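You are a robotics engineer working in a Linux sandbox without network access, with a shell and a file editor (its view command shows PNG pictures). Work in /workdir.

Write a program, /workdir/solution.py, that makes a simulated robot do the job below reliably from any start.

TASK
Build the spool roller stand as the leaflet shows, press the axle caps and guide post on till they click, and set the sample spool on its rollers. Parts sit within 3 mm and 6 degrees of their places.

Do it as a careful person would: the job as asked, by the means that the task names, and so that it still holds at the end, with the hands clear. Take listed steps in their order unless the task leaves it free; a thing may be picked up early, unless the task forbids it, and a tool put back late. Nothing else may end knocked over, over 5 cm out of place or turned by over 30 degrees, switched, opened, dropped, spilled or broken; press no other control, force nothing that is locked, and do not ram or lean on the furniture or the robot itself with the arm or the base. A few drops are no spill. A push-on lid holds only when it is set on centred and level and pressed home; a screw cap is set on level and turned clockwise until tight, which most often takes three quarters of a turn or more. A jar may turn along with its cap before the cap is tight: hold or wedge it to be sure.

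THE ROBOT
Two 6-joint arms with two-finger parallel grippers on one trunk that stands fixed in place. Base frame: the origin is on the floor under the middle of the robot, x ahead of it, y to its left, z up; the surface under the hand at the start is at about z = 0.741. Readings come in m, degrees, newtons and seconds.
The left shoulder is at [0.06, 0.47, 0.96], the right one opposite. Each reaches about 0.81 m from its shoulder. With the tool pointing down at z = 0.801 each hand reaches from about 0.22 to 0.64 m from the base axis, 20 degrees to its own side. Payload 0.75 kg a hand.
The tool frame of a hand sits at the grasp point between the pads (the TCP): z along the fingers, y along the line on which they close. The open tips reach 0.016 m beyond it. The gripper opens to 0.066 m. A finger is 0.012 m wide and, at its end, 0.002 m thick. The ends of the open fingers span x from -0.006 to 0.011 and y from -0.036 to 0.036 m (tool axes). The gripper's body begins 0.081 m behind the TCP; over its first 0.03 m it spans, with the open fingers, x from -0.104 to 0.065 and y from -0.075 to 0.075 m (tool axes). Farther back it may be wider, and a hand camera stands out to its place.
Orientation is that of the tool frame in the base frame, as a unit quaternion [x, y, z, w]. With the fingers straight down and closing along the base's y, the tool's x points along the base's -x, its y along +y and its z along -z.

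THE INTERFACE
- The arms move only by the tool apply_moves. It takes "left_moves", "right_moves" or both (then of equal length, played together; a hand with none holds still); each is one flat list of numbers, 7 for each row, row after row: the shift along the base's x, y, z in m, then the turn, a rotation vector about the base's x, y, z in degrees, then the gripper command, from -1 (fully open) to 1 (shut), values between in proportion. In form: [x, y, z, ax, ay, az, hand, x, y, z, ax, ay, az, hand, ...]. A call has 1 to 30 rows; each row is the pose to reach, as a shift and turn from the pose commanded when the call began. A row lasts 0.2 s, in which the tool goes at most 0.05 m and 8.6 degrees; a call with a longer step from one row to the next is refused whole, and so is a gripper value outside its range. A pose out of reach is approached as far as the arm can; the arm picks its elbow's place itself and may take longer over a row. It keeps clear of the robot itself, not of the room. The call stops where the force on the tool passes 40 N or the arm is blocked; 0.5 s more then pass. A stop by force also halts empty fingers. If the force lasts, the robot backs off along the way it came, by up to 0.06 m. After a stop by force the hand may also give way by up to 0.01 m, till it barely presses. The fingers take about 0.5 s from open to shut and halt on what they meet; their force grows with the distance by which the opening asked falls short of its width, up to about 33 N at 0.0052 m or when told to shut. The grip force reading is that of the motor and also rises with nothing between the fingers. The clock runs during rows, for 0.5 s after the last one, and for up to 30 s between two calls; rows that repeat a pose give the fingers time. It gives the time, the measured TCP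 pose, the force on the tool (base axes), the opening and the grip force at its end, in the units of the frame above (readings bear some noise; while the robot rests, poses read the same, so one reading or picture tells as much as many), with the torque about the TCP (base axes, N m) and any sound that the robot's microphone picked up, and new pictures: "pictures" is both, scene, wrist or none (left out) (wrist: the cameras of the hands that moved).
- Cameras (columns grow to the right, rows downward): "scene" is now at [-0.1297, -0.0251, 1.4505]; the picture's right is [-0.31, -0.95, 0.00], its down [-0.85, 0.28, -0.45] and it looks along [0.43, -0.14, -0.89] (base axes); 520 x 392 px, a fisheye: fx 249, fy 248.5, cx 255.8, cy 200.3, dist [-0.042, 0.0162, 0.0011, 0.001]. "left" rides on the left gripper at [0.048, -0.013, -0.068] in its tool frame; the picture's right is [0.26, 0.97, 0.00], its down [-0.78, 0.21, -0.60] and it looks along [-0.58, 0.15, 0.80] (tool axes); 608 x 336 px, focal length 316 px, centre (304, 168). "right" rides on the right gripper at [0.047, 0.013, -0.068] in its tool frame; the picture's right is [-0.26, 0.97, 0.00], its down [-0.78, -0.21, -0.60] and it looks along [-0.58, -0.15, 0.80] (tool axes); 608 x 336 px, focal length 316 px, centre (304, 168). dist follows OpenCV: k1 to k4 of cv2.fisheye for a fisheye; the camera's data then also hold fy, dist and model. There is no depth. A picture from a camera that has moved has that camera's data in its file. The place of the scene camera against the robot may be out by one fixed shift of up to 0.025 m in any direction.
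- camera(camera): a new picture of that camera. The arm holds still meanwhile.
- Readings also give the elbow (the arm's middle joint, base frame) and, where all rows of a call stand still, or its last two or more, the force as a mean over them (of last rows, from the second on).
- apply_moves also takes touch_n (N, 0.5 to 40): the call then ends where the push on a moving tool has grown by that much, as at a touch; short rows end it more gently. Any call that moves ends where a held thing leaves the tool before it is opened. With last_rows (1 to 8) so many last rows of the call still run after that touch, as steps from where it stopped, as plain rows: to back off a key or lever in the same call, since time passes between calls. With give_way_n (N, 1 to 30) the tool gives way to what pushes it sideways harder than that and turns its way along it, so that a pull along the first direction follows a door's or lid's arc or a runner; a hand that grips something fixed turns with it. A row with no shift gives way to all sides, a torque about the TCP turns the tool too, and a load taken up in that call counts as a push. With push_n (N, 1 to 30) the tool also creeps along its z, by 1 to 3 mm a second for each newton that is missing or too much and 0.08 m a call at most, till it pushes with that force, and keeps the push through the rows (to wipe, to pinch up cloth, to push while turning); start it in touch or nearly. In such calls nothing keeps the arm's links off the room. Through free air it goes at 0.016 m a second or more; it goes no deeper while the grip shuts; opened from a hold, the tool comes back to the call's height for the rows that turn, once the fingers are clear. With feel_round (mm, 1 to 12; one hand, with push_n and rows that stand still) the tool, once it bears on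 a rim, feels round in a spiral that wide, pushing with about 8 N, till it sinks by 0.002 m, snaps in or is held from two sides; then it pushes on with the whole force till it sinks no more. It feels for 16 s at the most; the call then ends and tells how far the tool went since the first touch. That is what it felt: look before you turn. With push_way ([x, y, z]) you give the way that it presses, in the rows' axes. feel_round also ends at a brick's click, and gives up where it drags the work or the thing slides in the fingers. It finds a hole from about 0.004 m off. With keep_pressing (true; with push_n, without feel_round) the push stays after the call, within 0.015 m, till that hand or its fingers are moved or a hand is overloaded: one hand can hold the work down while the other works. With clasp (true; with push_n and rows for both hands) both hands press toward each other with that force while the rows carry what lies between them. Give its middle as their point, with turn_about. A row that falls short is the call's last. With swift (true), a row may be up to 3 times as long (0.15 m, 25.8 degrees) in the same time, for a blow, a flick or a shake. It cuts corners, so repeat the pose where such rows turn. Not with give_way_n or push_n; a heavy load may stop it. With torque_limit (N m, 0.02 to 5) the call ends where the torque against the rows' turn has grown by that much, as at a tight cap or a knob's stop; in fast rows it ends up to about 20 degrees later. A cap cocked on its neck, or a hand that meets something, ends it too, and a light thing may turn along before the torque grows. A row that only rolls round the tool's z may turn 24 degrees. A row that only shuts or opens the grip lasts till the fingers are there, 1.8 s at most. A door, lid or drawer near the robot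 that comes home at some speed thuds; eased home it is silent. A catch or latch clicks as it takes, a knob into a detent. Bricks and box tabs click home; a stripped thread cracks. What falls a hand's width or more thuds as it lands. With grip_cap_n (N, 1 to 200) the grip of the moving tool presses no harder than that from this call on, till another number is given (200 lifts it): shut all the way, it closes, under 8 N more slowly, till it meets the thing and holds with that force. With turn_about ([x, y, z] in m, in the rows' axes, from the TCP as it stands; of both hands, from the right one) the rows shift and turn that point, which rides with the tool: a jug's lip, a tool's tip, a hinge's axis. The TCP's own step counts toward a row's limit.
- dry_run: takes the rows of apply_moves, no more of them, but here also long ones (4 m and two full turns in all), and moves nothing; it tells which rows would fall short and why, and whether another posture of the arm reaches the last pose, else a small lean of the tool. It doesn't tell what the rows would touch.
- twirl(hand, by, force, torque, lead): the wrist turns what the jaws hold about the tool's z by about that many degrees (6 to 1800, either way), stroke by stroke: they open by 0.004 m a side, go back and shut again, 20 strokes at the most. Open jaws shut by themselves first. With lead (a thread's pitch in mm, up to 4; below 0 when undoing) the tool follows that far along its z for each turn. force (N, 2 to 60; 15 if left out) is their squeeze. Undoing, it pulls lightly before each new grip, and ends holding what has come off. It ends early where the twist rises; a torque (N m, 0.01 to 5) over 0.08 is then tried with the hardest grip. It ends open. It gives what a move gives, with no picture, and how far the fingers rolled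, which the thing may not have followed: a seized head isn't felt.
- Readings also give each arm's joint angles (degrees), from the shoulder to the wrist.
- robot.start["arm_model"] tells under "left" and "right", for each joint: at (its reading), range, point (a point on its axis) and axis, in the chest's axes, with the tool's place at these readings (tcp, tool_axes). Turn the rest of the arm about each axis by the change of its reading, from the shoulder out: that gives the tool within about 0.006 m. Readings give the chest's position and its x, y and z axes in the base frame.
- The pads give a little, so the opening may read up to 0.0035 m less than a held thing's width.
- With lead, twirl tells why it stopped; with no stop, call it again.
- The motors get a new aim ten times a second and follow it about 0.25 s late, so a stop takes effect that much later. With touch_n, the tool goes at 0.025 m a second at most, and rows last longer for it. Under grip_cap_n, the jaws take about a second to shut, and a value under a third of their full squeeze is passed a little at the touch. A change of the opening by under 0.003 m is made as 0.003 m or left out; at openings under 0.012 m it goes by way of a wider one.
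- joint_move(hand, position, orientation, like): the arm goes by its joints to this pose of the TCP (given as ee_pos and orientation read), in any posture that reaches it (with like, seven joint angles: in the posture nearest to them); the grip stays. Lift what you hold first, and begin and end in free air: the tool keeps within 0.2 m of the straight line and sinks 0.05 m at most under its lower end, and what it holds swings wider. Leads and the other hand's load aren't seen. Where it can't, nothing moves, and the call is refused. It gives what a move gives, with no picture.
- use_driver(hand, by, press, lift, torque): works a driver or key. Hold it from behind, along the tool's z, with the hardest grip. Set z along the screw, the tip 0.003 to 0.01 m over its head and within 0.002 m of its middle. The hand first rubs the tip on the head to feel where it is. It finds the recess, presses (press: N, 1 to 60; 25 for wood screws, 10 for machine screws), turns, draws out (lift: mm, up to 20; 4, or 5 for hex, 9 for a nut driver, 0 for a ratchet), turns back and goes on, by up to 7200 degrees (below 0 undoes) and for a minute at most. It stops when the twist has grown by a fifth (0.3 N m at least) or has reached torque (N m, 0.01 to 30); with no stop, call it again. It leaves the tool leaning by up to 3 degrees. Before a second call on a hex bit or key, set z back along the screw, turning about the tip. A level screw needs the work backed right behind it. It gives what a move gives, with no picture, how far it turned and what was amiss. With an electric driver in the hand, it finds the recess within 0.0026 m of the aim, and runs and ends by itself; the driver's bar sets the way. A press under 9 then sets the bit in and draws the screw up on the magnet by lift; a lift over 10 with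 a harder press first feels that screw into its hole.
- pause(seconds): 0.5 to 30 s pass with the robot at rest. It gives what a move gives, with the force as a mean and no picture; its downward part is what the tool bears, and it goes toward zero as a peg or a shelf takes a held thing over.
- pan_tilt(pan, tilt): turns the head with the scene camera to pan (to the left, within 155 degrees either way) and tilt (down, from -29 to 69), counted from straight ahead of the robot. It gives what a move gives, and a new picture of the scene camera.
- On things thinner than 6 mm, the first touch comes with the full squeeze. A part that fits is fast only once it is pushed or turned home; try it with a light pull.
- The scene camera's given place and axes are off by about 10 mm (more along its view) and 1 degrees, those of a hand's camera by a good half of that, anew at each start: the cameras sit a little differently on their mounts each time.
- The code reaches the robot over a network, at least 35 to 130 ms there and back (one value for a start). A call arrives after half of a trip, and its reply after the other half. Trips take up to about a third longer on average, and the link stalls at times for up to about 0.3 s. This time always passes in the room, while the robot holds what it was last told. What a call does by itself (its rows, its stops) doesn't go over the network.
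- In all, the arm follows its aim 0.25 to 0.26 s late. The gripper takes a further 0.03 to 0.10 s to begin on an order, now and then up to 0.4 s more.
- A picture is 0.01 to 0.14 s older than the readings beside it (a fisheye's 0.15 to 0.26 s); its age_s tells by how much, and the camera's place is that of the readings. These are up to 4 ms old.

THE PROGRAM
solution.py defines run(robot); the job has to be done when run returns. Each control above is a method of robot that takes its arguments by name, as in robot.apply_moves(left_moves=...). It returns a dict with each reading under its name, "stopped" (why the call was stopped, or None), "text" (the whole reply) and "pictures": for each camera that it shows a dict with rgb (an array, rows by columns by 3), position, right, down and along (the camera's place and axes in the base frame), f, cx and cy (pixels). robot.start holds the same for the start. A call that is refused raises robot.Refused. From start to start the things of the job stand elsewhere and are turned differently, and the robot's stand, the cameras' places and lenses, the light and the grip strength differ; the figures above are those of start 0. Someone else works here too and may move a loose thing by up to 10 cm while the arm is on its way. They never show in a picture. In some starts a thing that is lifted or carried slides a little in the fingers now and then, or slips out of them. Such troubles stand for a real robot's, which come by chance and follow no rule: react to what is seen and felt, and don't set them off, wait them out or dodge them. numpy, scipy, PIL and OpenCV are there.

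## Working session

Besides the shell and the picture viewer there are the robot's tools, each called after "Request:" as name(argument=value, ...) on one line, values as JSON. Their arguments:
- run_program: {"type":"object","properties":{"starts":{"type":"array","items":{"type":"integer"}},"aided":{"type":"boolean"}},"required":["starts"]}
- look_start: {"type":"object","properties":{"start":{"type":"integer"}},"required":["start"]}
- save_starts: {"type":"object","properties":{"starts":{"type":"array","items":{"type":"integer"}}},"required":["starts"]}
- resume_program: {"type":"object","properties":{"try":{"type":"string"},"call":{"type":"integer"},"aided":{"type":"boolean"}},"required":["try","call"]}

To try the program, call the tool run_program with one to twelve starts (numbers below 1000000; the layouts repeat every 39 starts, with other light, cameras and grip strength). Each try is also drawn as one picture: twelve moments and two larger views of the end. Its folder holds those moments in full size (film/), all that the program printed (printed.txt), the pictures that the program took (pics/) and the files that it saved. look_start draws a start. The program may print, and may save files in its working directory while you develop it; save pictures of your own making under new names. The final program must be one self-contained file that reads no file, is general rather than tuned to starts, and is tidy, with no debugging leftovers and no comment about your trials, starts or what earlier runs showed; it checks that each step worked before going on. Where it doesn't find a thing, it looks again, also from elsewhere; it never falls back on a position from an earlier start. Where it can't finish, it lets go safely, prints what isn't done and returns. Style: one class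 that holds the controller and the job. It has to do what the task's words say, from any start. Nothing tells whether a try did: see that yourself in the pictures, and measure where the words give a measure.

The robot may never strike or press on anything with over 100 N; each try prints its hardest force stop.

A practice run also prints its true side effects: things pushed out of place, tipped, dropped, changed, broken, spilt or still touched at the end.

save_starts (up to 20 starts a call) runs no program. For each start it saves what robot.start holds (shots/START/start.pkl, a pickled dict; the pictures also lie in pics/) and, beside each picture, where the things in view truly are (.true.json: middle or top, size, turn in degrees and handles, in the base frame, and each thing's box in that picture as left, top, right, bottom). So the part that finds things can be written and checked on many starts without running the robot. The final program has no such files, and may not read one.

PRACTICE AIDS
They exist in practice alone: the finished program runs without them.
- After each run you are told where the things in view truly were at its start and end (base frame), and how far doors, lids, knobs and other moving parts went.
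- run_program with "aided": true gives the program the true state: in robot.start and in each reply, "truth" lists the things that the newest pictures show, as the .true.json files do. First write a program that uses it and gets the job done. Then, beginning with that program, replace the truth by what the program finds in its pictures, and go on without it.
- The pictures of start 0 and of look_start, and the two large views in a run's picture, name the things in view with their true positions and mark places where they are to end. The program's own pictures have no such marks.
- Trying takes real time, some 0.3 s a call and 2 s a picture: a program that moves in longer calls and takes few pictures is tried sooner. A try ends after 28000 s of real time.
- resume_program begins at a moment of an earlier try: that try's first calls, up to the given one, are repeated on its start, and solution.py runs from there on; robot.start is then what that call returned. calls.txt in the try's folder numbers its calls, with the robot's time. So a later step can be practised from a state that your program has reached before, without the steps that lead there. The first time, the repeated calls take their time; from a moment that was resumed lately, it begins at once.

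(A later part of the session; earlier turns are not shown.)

View /workdir/v/a.png

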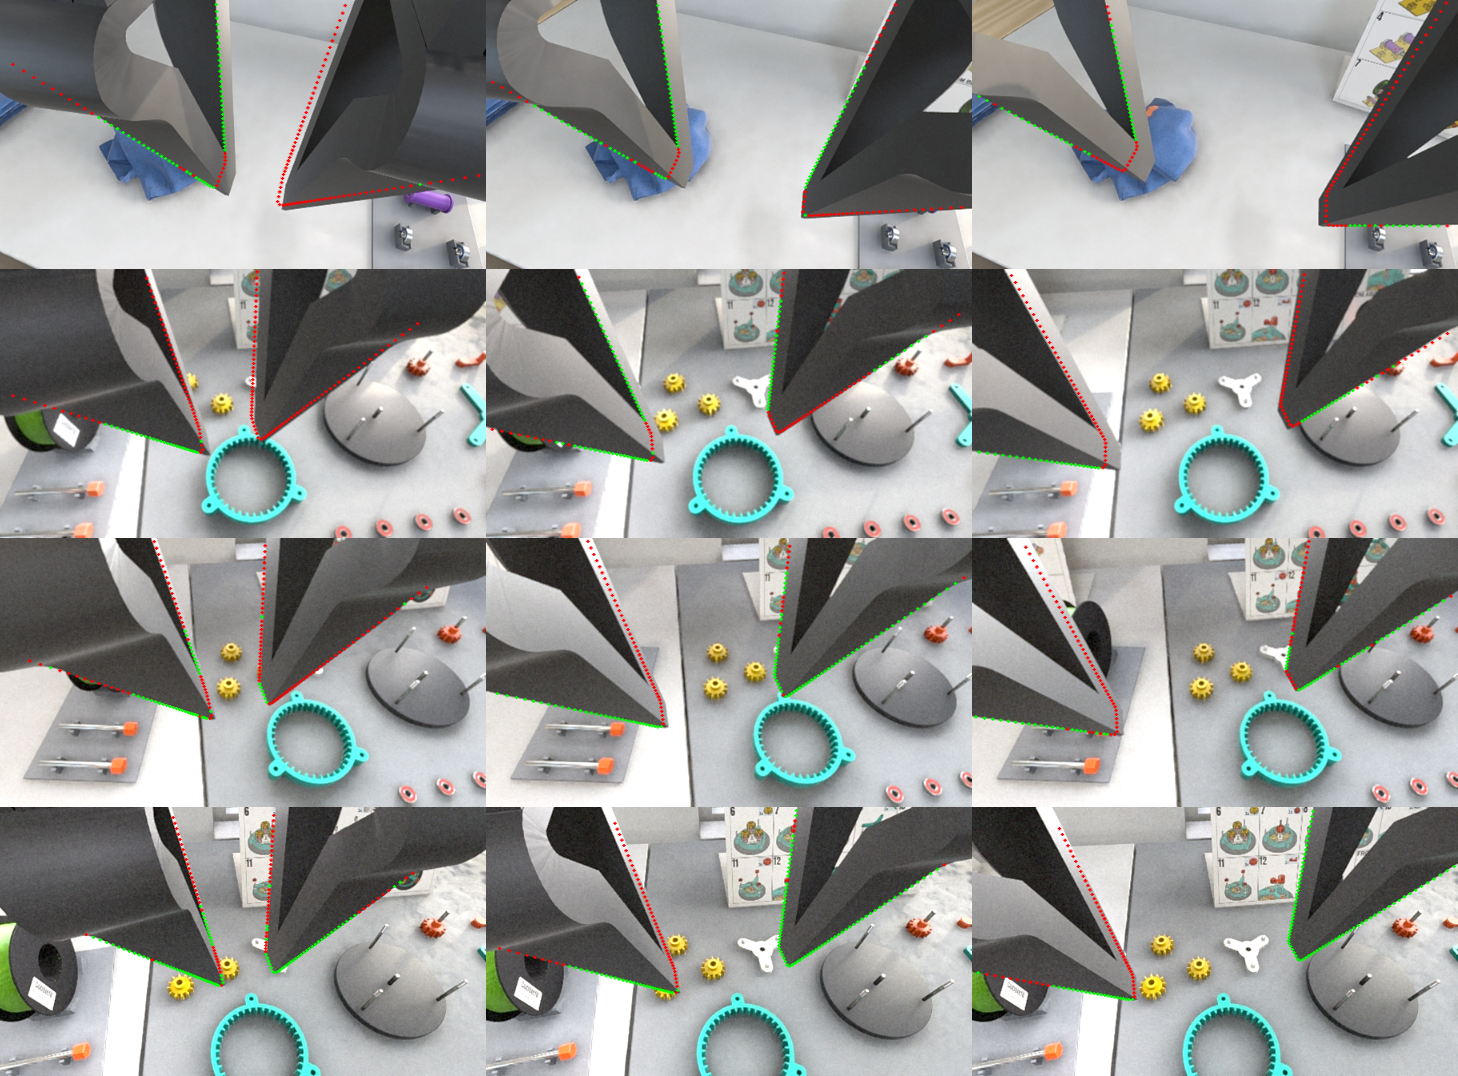

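```bash
cd /workdir; cat >> tools/camv.py <<'E'
def grey(S):
    out=[]
    for v,g,_ in S:
        sh=Record(**vars(g[0][0])); sh.paint=np.where(sh.paint=='black','grey',sh.paint); out.append((v,[(sh,np.eye(4))],[]))
    return out
def diffs(S):
    out=[]
    for i,(v,g,_) in enumerate(S[:2]):
        d=abs(cv2.blur(v.rgb-S[2][0].rgb,(3,3))).max(2); w=Record(**vars(v)); w.rgb=np.repeat(1-np.clip(d/.08,0,1)[...,None],3,2).astype(np.float32); w.grain=.03
        out.append((w,g,[]))
    return out
P=certainty((5,5,8,.6,.6,.6))
def new(S):
    T=fit(diffs(S),np.eye(4),P,(50,40,30,20,12,8)).pose
    return fit(grey(S),np.eye(4),P,(4,3,2,2),gap(np.eye(4),T))
E
cat > /tmp/t.py <<'E'
exec(open('/workdir/tools/camv.py').read())
R={}
for k in C:
    S=sights_of(k); o=old(S); g=fit(grey(S),np.eye(4),P,(3,2,2),gap(np.eye(4),o.pose)); n=new(S)
    R[k]=o,g,n
    d=lambda a,b:(apply(a.pose,FINGERTIPS)-apply(b.pose,FINGERTIPS))/MM
    if n.support<.85 or norm(d(o,n))>.7: print(k,f'{o.support:.2f} {g.support:.2f} {n.support:.2f}',d(n,o).round(1),(gap(o.pose,n.pose)[3:]/DEG).round(1))
print(np.mean([[x.support for x in r] for r in R.values()],0))
E
time python3 /tmp/t.py | sed 's/  */ /g'
```

```text
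237r 0.45 0.82 0.86 [-1.4 -1.2 3.9] [ 0.2 0. -0.4]
245r 0.64 0.84 0.83 [-0.1 -0.1 0.3] [ 0.1 -0. 0. ]
236l 0.71 0.84 0.83 [-0. -0. 0.] [ 0.1 -0. 0. ]
236r 0.68 0.93 0.93 [-0.7 -0.7 2. ] [ 0. -0.1 -0.3]
240l 0.80 0.90 0.34 [ -2.6 -1.2 -12.1] [-0.8 0.2 -2. ]
249l 0.45 0.54 0.93 [-4.4 -2.3 14.9] [ 0.1 0.4 -0.9]
249r 0.68 0.96 0.42 [-0.1 -1. 8.9] [ 0.7 -0.2 0.5]
235r 0.35 0.38 0.89 [-3. -2.4 9.2] [ 0.1 0.4 -1.1]
244r 0.62 0.88 0.87 [-0.7 -0.8 1.9] [ 0.1 -0.1 -0.3]
75r 0.67 0.91 0.91 [-0.4 -0.5 1.3] [ 0.2 -0. -0.1]
9l 0.89 0.95 0.29 [1.5 0.6 9.1] [0. 0.1 0.5]
9r 0.75 0.92 0.40 [-0.1 -0.9 12. ] [ 0.6 -0.3 0.6]
20r 0.88 0.93 0.44 [ 0.6 -0.2 5.4] [0.1 0.2 0.4]
34l 0.71 0.84 0.84 [-0. -0. 0.] [ 0. -0. 0.]
34r 0.92 0.96 0.50 [ 0.6 -0.1 5.3] [0.1 0.1 0.6]
4r 0.92 0.97 0.37 [ 1. -0.5 9.3] [ 0.3 -0.4 -0.1]
5r 0.91 0.96 0.28 [ -2.9 1. -15.7] [0.7 0.5 1.6]
21r 0.76 0.93 0.38 [0.8 0.1 6. ] [-0.2 0.4 0.7]
18r 0.62 0.75 0.88 [-0.8 -1. 2.3] [ 0.3 0. -0.2]
6r 0.60 0.84 0.84 [-0. -0. 0.] [-0.1 -0. -0.1]
[0.83 0.93 0.88]
real	0m17.856s
user	0m17.740s
sys	0m0.102s
```

```bash
cd /workdir; cat > /tmp/t.py <<'E'
exec(open('/workdir/tools/camv.py').read())
def sweep(S,T,reach):
    G=grey(S); ray=unit(apply(T,FINGERTIPS)-S[0][0].camera[:3,3])
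    return sorted((fit(G,np.eye(4),P,reach,gap(np.eye(4),pose(ray*s*MM)@T)) for s in range(-18,19,3)),key=lambda f:-f.support)
d=lambda a,b:(apply(a.pose,FINGERTIPS)-apply(b.pose,FINGERTIPS))/MM
R=[]
for k in list(C)[int(sys.argv[1])::2]:
    S=sights_of(k); o=old(S); F=sweep(S,o.pose,(12,8,4,2,2)); n=F[0]; same=[f for f in F if norm(d(f,n))<.5]; rest=[f for f in F if f not in same]
    R.append(n.support)
    if n.support<.85 or norm(d(o,n))>.6 or len(same)<3: print(k,f'{o.support:.2f} {n.support:.2f}',d(n,o).round(1),(gap(o.pose,n.pose)[3:]/DEG).round(1),len(same),*([f'{rest[0].support:.2f}',norm(d(rest[0],n)).round(1)] if rest else []))
print(np.mean(R))
E
sed -i 's/rest=\[f for f in F if f not in same\]/rest=[f for f in F if norm(d(f,n))>=.5]/' /tmp/t.py; time (python3 /tmp/t.py 0 > /tmp/o0 & python3 /tmp/t.py 1 > /tmp/o1; wait); cat /tmp/o0 /tmp/o1 | sed 's/  */ /g'
```

```text
236l 0.71 0.84 [-0. -0. 0.] [-0. -0. -0.] 11 0.46 6.6
249l 0.45 0.93 [-4.4 -2.3 14.9] [ 0.1 0.4 -0.9] 1 0.60 2.2
34l 0.71 0.84 [-0. -0. 0.] [ 0. -0. 0.] 11 0.37 20.4
0.9541695976657069
237r 0.45 0.85 [-1.4 -1.2 3.9] [ 0.2 0. -0.4] 7 0.67 1.1
245r 0.64 0.84 [-0.1 -0.1 0.3] [ 0. 0. -0.] 6 0.64 0.9
236r 0.68 0.93 [-0.7 -0.7 2. ] [ 0. -0.1 -0.3] 8 0.70 2.7
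249r 0.68 0.96 [-0.8 -0.9 2.3] [ 0.2 -0.1 -0.2] 7 0.79 1.1
235r 0.35 0.89 [-3. -2.4 9.2] [ 0.1 0.4 -1.1] 4 0.63 1.0
244r 0.62 0.88 [-0.7 -0.8 1.9] [ 0.1 -0.1 -0.3] 8 0.66 2.4
75r 0.67 0.91 [-0.4 -0.5 1.3] [ 0.2 -0. -0.1] 8 0.65 3.2
9r 0.75 0.93 [-1. -0.8 2.5] [ 0.3 -0.1 -0.2] 7 0.78 2.3
18r 0.62 0.89 [-0.8 -1. 2.3] [ 0.3 0. -0.2] 6 0.69 1.2
6r 0.60 0.84 [-0. -0. 0.] [-0.1 -0. -0.1] 9 0.50 17.4
0.927996861546158
real	0m21.071s
user	0m41.194s
sys	0m0.274s
```

```bash
cd /workdir; cat > /tmp/t2.py <<'E'
exec(open('/tmp/t.py').read().split('R=[]')[0])
def solve(G):
    best=Record(pose=np.eye(4),support=0); ray=unit(FINGERTIPS-G[0][0].camera[:3,3]); hist=[]
    for reach in 50,20,8:
        reaches=[r for r in (50,35,20,12,8,4,2,2) if r<=reach]
        F=[fit(G,np.eye(4),P,reaches,gap(np.eye(4),pose(ray*s*MM)@best.pose)) for s in range(-21,22,3)]
        best=max(F+[best],key=lambda f:f.support); hist.append((round(float(best.support),2),int(sum(norm(d(f,best))<.5 for f in F))))
    return best,hist
for k in list(C)[int(sys.argv[1])::2]:
    S=sights_of(k); n=sweep(S,old(S).pose,(12,8,4,2,2))[0]; m,h=solve(grey(S))
    if norm(d(m,n))>.2 or h[0][1]<3 or h[0][0]<.8: print(k,f'{n.support:.2f}',h,d(m,n).round(1))
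E
time (python3 /tmp/t2.py 0 > /tmp/o0 & python3 /tmp/t2.py 1 > /tmp/o1; wait); cat /tmp/o0 /tmp/o1 | sed 's/  */ /g'
```

```text
249l 0.93 [(0.51, 13), (0.57, 4), (0.57, 4)] [ 6.3 0.9 -19.1]
249r 0.96 [(0.73, 15), (0.96, 7), (0.96, 8)] [-0. -0. 0.]
235r 0.89 [(0.41, 1), (0.88, 6), (0.89, 8)] [ 0. -0. -0.]
244r 0.88 [(0.69, 6), (0.88, 9), (0.88, 8)] [-0. -0. 0.]
9r 0.93 [(0.78, 15), (0.93, 5), (0.94, 7)] [-0. -0. 0.]
18r 0.89 [(0.66, 12), (0.88, 7), (0.89, 6)] [-0. -0. 0.]
real	1m41.839s
user	3m19.651s
sys	0m0.228s
```

```bash
cd /workdir; cat > /tmp/t2.py <<'E'
exec(open('/tmp/t.py').read().split('R=[]')[0])
def solve(G):
    m=G[0][0].camera; prior=certainty((3,3,9,.6,.6,.6),axes=m)
    jolts=np.random.default_rng(0).normal(size=(60,6))@inv(np.linalg.cholesky(prior)); best=Record(pose=np.eye(4),support=0); hist=[]
    for spread,reaches in (1,(16,12,8,4,2,2)),(0.3,(6,4,2,2)):
        F=[fit(G,np.eye(4),prior,reaches,gap(np.eye(4),best.pose)+spread*j) for j in jolts]
        best=max(F+[best],key=lambda f:f.support); hist.append((round(float(best.support),2),int(sum(norm(d(f,best))<.5 for f in F))))
    return best,hist
E=[]
for k in list(C)[int(sys.argv[1])::2]:
    S=sights_of(k); n=sweep(S,old(S).pose,(12,8,4,2,2))[0]; m,h=solve(grey(S)); c=S[0][0].camera; E.append(twist(inv(c)@inv(m.pose)@c)/U)
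    if norm(d(m,n))>.25 or h[0][1]<8 or h[0][0]<.8: print(k,f'{n.support:.2f}',h,d(m,n).round(1),E[-1].round(1))
print(np.mean(E,0),np.std(E,0),np.abs(E).max(0))
E
time (python3 /tmp/t2.py 0 > /tmp/o0 & python3 /tmp/t2.py 1 > /tmp/o1; wait); cat /tmp/o0 /tmp/o1 | sed 's/  */ /g'
```

```text
240l 0.91 [(0.91, 2), (0.91, 54)] [ 0. -0. -0.] [ 0.2 7.1 7.7 0. 0.2 -0.4]
246l 0.98 [(0.98, 7), (0.98, 53)] [ 0. -0. -0.] [ 7.3 2.2 2.9 0.3 -0. -0.5]
249l 0.93 [(0.53, 1), (0.93, 1)] [ 0. 0. -0.] [ 5.2 7.3 -2.5 -0.8 0.7 0.4]
47l 0.99 [(0.99, 5), (0.99, 52)] [ 0. -0. -0.] [-4.7 5.2 10.1 0. 0.7 0.1]
12l 0.94 [(0.39, 1), (0.94, 2)] [-0. -0. -0.] [8.7 1. 2.3 0.1 0.6 0.1]
[ 0.06 0.61 -0.76 -0. -0.04 -0.13] [3.73 3.96 7.67 0.34 0.35 0.37] [ 8.67 10.42 15.85 0.78 0.73 0.73]
241r 0.90 [(0.55, 1), (0.91, 36)] [-0. -0. -0.] [-0.5 -8.3 -7.4 -0.1 0.4 0.6]
47r 0.92 [(0.92, 5), (0.92, 50)] [ 0. -0. -0.] [-5.3 -2. -3.6 0.3 -0.2 0.2]
9r 0.93 [(0.92, 1), (0.94, 49)] [-0. 0. 0.] [ 2.5 -1.7 -14.7 0.1 -0.7 -0.6]
76r 0.94 [(0.93, 3), (0.94, 54)] [ 0. 0. -0.] [ -5.6 -2.8 -13.1 0.5 -0.2 0.2]
61r 0.90 [(0.9, 4), (0.91, 46)] [ 0. -0. -0.] [ 4.3 5.4 -2. 0. 0.2 -0.3]
20r 0.93 [(0.93, 7), (0.94, 47)] [ 0. -0. -0.] [ 6.2 2.3 -3.4 0.4 -0.1 -0.2]
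5r 0.96 [(0.97, 4), (0.97, 50)] [ 0. 0. -0.] [-0.3 10.7 -1.9 0. -0.3 0.1]
10r 0.95 [(0.95, 5), (0.95, 48)] [ 0. -0. 0.] [-8.1 -0.8 8.1 0.5 -0.3 0.2]
[-0.03 0.21 -1.9 0.12 -0.05 0.07] [3.14 3.32 6.27 0.33 0.38 0.32] [ 8.1 10.7 14.72 0.86 0.8 0.84]
real	2m54.651s
user	5m41.516s
sys	0m0.334s
```

```bash
cd /workdir; cat > /tmp/t2.py <<'E'
exec(open('/tmp/t.py').read().split('R=[]')[0])
def solve(G,seed=0):
    m=G[0][0].camera; prior=certainty((4,4,9,.5,.5,.5),axes=m); ray=unit(FINGERTIPS-m[:3,3])
    best=fit(G,np.eye(4),prior,(50,35,20,12,8,4,2,2)); first=0
    for i,j in enumerate(np.random.default_rng(seed).normal(size=(200,4))@np.vstack([1.2*np.eye(3),7*ray])*MM):
        if best.support<.82: first=i+1
        elif i>first+15: break
        f=fit(G,np.eye(4),prior,(10,6,3,2,2),twist(pose(j)@best.pose))
        if f.support>best.support+.01: best=f
    return best,first
for k in list(C)[int(sys.argv[1])::2]:
    S=sights_of(k); n=sweep(S,old(S).pose,(12,8,4,2,2))[0]; m,h=solve(grey(S))
    if norm(d(m,n))>.25 or h>3: print(k,f'{n.support:.2f} {m.support:.2f}',h,d(m,n).round(1),[solve(grey(S),s)[1] for s in range(1,8)])
E
time (python3 /tmp/t2.py 0 > /tmp/o0 & python3 /tmp/t2.py 1 > /tmp/o1; wait); cat /tmp/o0 /tmp/o1 | sed 's/  */ /g'
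```

```text
249l 0.93 0.93 10 [ 0. 0. -0.] [45, 33, 79, 53, 1, 13, 2]
real	0m55.865s
user	1m40.099s
sys	0m0.283s
```

```bash
cd /workdir; cp -r src /tmp/src_c14; python3 - <<'E'
exec(open('/workdir/tools/ed.py').read())
sub("return make_shape(1.5, black=tips, unseen=roots)","return make_shape(1.5, grey=tips, unseen=roots)")
sub('''def search(view, group,''','''def fit_fingers(views):
    """Fits the fingers to views in the tool's frame.

    A face that is lit as brightly as the table can hold the fit fast, so it is jolted, mostly along the sight.
    """
    sights, camera = [(view, [(view.fingers, np.eye(4))], []) for view in views], views[0].camera
    prior, ray = certainty((4, 4, 9, 0.5, 0.5, 0.5), axes=camera), unit(FINGERTIPS - camera[:3, 3])
    best = fit(sights, np.eye(4), prior, (50, 35, 20, 12, 8, 4, 2, 2))
    for shifts in np.random.default_rng(0).normal(size=(15, 20, 4)) @ np.vstack([1.2 * np.eye(3), 7 * ray]) * MM:
        settled = best.support > 0.82
        for shift in shifts:
            found = fit(sights, np.eye(4), prior, (10, 6, 3, 2, 2), twist(pose(shift) @ best.pose))
            best = found if found.support > best.support + 0.01 else best
        if settled:
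            break
    return best


def search(view, group,''')
fn('calibrate_camera','''
    def calibrate_camera(self, arm):
        """Finds how the camera sits on the hand from its pictures of the fingers, if need be in another light."""
        fits = []
        for turn in 0, 70, -70:
            self.travel(arm, PARKED[arm.side] @ at(turn=Z * turn))
            views = []
            for opening in 20, 44, OPEN:
                self.set_fingers(arm, opening)
                views.append(self.look(arm))
                views[-1].camera, views[-1].hidden[:] = arm.mount, False
            fits.append(fit_fingers(views))
            if fits[-1].support > 0.82:
                break
        arm.mount = inv(max(fits, key=lambda found: found.support).pose) @ arm.mount
''')
sub('''    def seize(self, thing, *targets):''','''    def feel_shaft(self, arm, axle, grip):
        """Corrects a racked axle's height by setting a finger on its shaft, where that does not tip it.

        The head stands out so little that its grip leaves no room for an error in height.
        """
        tool = axle.pose @ grip.tool
        self.set_fingers(arm, 56)
        arm.engaged = True
        self.glide(arm, tool @ pose(-Z * 6 * MM), within=1.2 * MM)
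        self.glide(arm, tool @ pose(Z * 4 * MM), stride=2 * MM, free=False)
        beyond = (apply(inv(arm.pose), apply(axle.pose, 21 * MM * X)) - FINGERTIPS)[2] - 4 * MM
        print('dbg shaft', round(beyond / MM, 1))
        self.shift(axle, pose(-beyond * tool[:3, 2]) @ axle.pose)
        self.glide(arm, tool @ pose(-Z * 18 * MM), stride=25 * MM)
        self.set_fingers(arm, grip.opening)

    def seize(self, thing, *targets):''')
sub('''                    self.close_on(arm, thing, plan.grip)
                    arm.load,''','''                    if thing.on and thing.on.kind is AXLE_RACK and plan.grip.width == 14 * MM:
                        self.feel_shaft(arm, thing, plan.grip)
                    self.close_on(arm, thing, plan.grip)
                    arm.load,''')
E
./build.sh; cat tools/st.py; cat > /tmp/t.py <<'E'
exec(open('/workdir/tools/ofit.py').read())
for st in 0,6:
    b=state('104_start241',st); n=6; ax=b.parts[6]
    print(st,twist(b.base.pose)/U6,'axle',twist(ax.pose)/U6,(ax.pose[2,3]-b.table)/MM)
    for p in b.loose_parts(): print(p.kind.name,(inv(ax.pose)@p.pose)[:3,3]/MM)
    s=b.supply(6); print('supply',s.least,'pick',choose_grip(b.pick_station(ax)) is not None,'effort',b.effort(6,b.base.pose,s,100), 'seat',choose_grip(b.step_station(6,b.base.pose)) is not None)
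    print('supply7',b.supply(7).least)
E
python3 /tmp/t.py 2>&1 | tail -20; grep -n "^def print" -A3 solution.py | head -5
```

```text
# exec after solution.py: state(RUN, step) gives a Builder without a robot
import glob, pickle
def state(run, step):
    d = sorted(glob.glob(f'/workdir/runs/{run}*'),key=len)[0]; L = pickle.load(open(d + '/log.pkl', 'rb'))
    b = Builder(Record(start=L['start'])); unsnap(b, L['states'][step][1]); return b

print = _print
0 [420.99 -16.64 748.17  -0.    -0.    29.68] axle [ 717.1  -264.81  766.1     0.03   -0.07   89.92] 17.93337595150135
axle cap [409.77 432.46  -9.27]
axle cap [315.38 400.91  -9.22]
guide post [ 25.22 375.27  15.58]
supply inf pick False effort 24.173302970446116 seat True
supply7 inf
6 [421.06 -16.06 748.32  -0.22  -0.11  29.45] axle [ 717.1  -264.81  766.1     0.03   -0.07   89.92] 17.93337595150135
axle cap [409.77 432.46  -9.27]
axle cap [315.38 400.91  -9.22]
guide post [ 25.22 375.27  15.58]
supply inf pick False effort 24.06823226292789 seat True
supply7 inf
2171:def print(*a):
2172-    ev('PRINT', *a)
2173-    if not str(a[0]).startswith(('short', 'seat', 'dbg')): _print(*a) if len(sys.argv) > 99 or str(a[0]).startswith(("EXC", "trouble", "Not")) or a[1:2] == ("calls",) else 0
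2174-_run = run
```

```bash
cd /workdir; grep -c "def feel_shaft\|def fit_fingers" src/*.py | tr '\n' ' '; echo; grep -E "axle rack" runs/104_start241/ev.txt | head -24 | cut -c1-5,12-150 | sed 's/  */ /g; s/axle rack//'; for r in runs/10[34]_start*; do echo -n "${r#*start}: "; grep -E "fit [0-9]+ find (axle|bearing) rack" $r/ev.txt | awk '{printf "%s %s ",substr($6,1,1),$8}'; echo; done | paste - - | cut -c1-200
```

```text
src/10_head.py:0 src/20_arm.py:0 src/30_solids.py:0 src/40_parts.py:0 src/50_vision.py:1 src/60_plan.py:0 src/70_control.py:0 src/72_look.py:0 src/74_handle.py:1 src/76_job.py:0 
 68 > find 
 78 sfit 53 sightings  0.55/242 d [ 1.8 -9.5 -0.1 0. -0. -0.5] err[82.4 -2.1 1.4] yaw 90/-90.0 tilt 0
 78 sfit 54 sightings  0.14/271 d [11.5 -1.1 -0. -0. -0. -2.8] err[ -0.8 -29.1 1.5] yaw -33/-90.0 tilt 0
 78 sfit 55 sightings  0.44/409 d [ 6.1 -7.9 -0.2 0.1 -0. -0.6] err[-21.2 -1.1 1.2] yaw -91/-90.0 tilt 0
 81 fit 56 find  0.63/436 d [-4.3 0.4 -0. 0. 0. 0.4] err[78.1 -1.6 1.3] yaw 90/-90.0 tilt 0
 81 sfit 57 sightings  0.08/443 d [-11.1 8.3 0. 0. -0. 1.8] err[ 90.2 -17.2 1.5] yaw 72/-90.0 tilt 0
 81 sfit 58 sightings  0.27/515 d [-2.1 -4.2 -0.1 -0. 0.1 16.3] err[2.1 1.3 1.4] yaw -94/-90.0 tilt 0
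 81 sfit 59 sightings  0.08/495 d [-1.8 6.2 0.1 0. 0. 0. ] err[ 17.7 -44. 1.5] yaw -40/-90.0 tilt 0
20: a 0.92/474 b 0.16/445 b 0.90/419 	29: a 0.91/628 b 0.95/503 
43: a 0.91/586 b 0.95/477 	47: a 0.92/612 b 0.95/456 
52: a 0.96/626 b 0.97/467 	61: a 0.94/543 b 0.97/425 
66: a 0.92/656 b 0.94/493 	69: a 0.92/577 b 0.96/483 
70: a 0.94/564 b 0.95/429 	75: a 0.94/481 b 0.99/445 
76: a 0.95/624 b 0.97/474 	9: a 0.77/659 b 0.93/528 
234: a 0.92/526 b 0.94/419 	235: a 0.65/605 b 0.95/515 
236: a 0.82/563 b 0.91/525 	237: a 0.87/658 b 0.96/434 
239: a 0.75/617 b 0.83/471 	240: a 0.56/606 a 0.96/642 b 0.97/392 
241: a 0.63/436 b 0.91/452 	244: a 0.87/616 b 0.95/505 
245: a 0.90/664 b 0.99/421 	246: a 0.93/498 b 0.99/422 
248: a 0.59/368 a 0.83/622 b 0.80/436 	249: a 0.89/486 b 0.84/434 b 0.88/428 b 0.89/423 b 0.86/419 b 0.79/401 
```

```bash
cd /workdir; python3 tools/fits.py 104_start241 2 1.2 - 53 55 56 58 && echo ok
```

```text
ok
```

View /workdir/v/a.png

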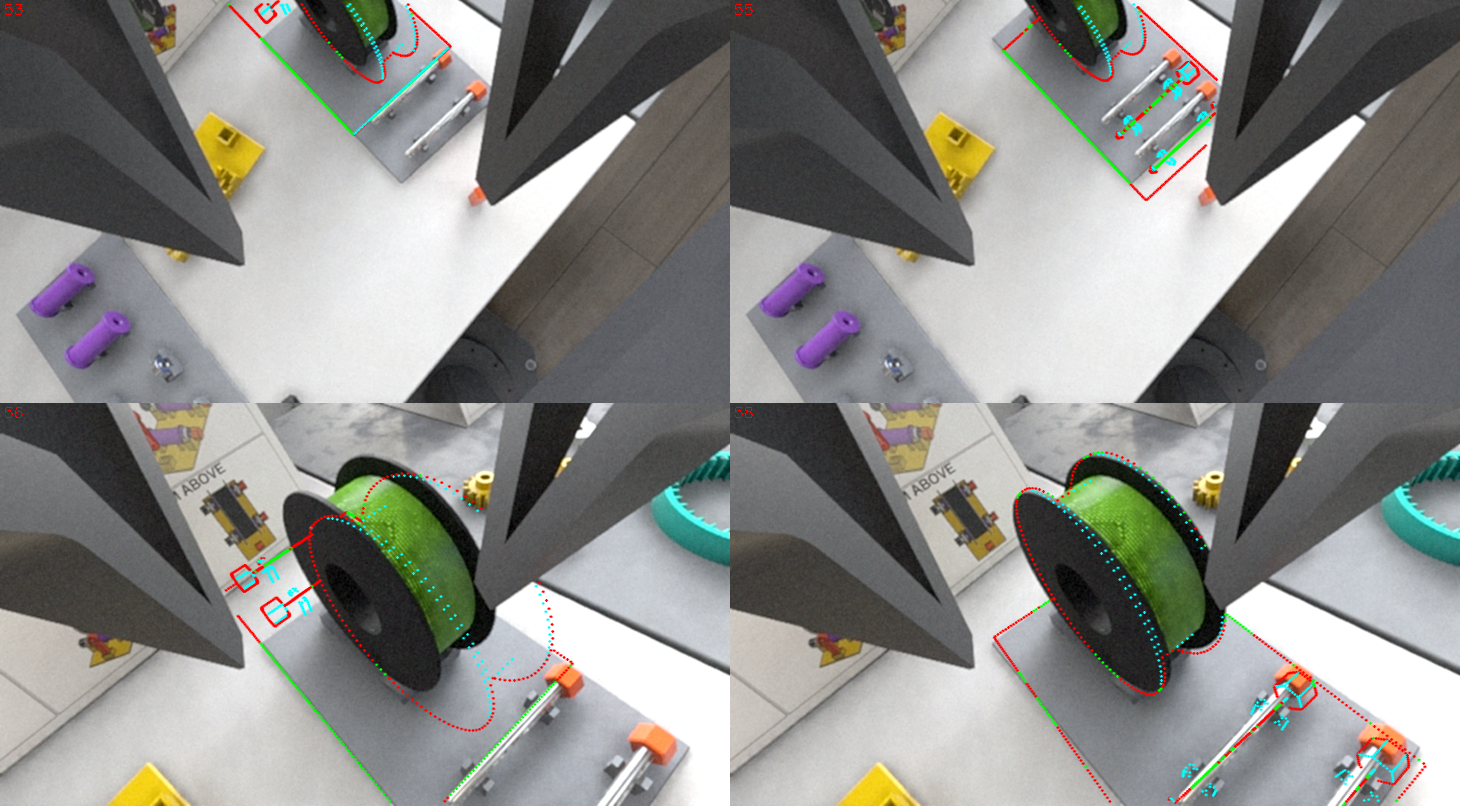

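```bash
cd /workdir; python3 - <<'E'
exec(open('/workdir/tools/ed.py').read())
sub('''    support = max(agreeing @ counted / max(counted.sum(), 1), agreeing @ own / (own.sum() + 20))
    return Record(pose=T, information=information, shown=counted.sum(), support=support)
''','''    whole = agreeing @ counted / max(counted.sum(), 1)
    return Record(pose=T, information=information, shown=counted.sum(), whole=whole,
                  support=max(whole, agreeing @ own / (own.sum() + 20)))
''')
sub('''    """Fits one pose to sights: a view, the group of bodies that it shows, and others that may be in the way."""
''','''    """Fits one pose to sights: a view, the group of bodies that it shows, and others that may be in the way.

    The support is the share of the outline that the views bear out, of the whole group or of its first body.
    """
''')
sub('''                for found in sorted(fits, key=lambda found: -found.support * found.shown ** 0.25):
                    if found.support > 0.6 and''','''                for found in sorted(fits, key=lambda found: -found.whole * found.shown ** 0.25):
                    if found.whole > 0.6 and''')
sub('''found.merit = found.support * found''','''found.merit = found.whole * found''')
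E
cat > /tmp/t.py <<'E'
exec(open('/workdir/tools/replay.py').read())
import re
for run in sorted(glob.glob('/workdir/runs/104_start*')):
    run=run.split('/')[-1]; L=load(run); o=[]
    for m in re.findall(r'fit (\d+) find (?:axle|bearing) rack',open(f'/workdir/runs/{run}/ev.txt').read())[:3]:
        b,t,V,F=restore(L,int(m)); f=b.match(t,V,F['guess'],ON_TABLE); o.append(f'{f.support:.2f}/{f.whole:.2f}')
    print(run[9:],*o,end=' | ')
E
python3 /tmp/t.py
cat > /tmp/exp.py <<'E'


def exp_build(b):
    b.prepare()
    c0 = Builder.set_fingers
    def truth(arm, ax):
        b.look(arm); c = [t for t in LAST.truth or [] if t['name'] == 'steel axle']
        t = min(c, key=lambda t: norm(np.array(t['centre']) - ax.pose[:3, 3])) if c else None
        return t and t['tilt']
    info = []
    def sf(s, arm, opening):
        if opening == 0: info.append(truth(arm, ax))
        c0(s, arm, opening)
        if opening == 0: info.extend([truth(arm, ax), 'w', round(arm.width / MM, 1), 'rad', round((apply(inv(arm.pose), apply(ax.pose, 42 * MM * X)) - FINGERTIPS)[2] / MM, 1), 'lean', round(np.arccos(-arm.pose[2, 2]) / DEG)])
    Builder.set_fingers = sf
    f0 = Builder.feel_shaft
    def fs(s, arm, axle, grip):
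        z = axle.pose[2, 3]; f0(s, arm, axle, grip); info.extend(['z', round((z - s.table) / MM, 1), round((axle.pose[2, 3] - s.table) / MM, 1), 'tilt'])
    Builder.feel_shaft = fs
    for n in 6, 7, 6, 7:
        ax = b.parts[n]; del info[:]
        try:
            if ax.lost: b.refind(ax)
            st = b.step_station(n, b.base.pose)
            arm, goal = b.seize(ax, *[st] * bool(choose_grip(b.pick_station(ax), st)))
            b.lift(arm)
            info.extend(['up', truth(arm, ax)])
            b.set_down(arm, *arm.source)
        except RuntimeError as e:
            info.append(str(e)[-60:]); b.free_hands()
        print('Not', n, *info)
    b.stand_back()
Builder.build = exp_build
E
./build.sh /tmp/exp.py && python3 - <<'E'
exec(open('/workdir/tools/camv.py').read())
for k in '249l','235r','66l':
    V=[]
    for v,g,_ in sights_of(k): v.fingers=g[0][0]; V.append(v)
    t=time.time(); print(k,round(fit_fingers(V).support,2),round(time.time()-t,1))
E
```

```text
234 0.92/0.92 0.94/0.94 | 235 0.65/0.65 0.95/0.95 | 236 0.82/0.82 0.91/0.91 | 237 0.87/0.87 0.96/0.96 | 239 0.75/0.75 0.83/0.83 | 240 0.56/0.41 0.96/0.96 0.97/0.97 | 241 0.63/0.33 0.91/0.91 | 244 0.87/0.87 0.95/0.95 | 245 0.90/0.90 0.99/0.99 | 246 0.93/0.93 0.99/0.99 | 248 0.59/0.27 0.83/0.83 0.80/0.80 | 249 0.89/0.89 0.84/0.84 0.88/0.88 | 249l 0.93 1.3
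235r 0.88 1.4
66l 0.99 0.7
```

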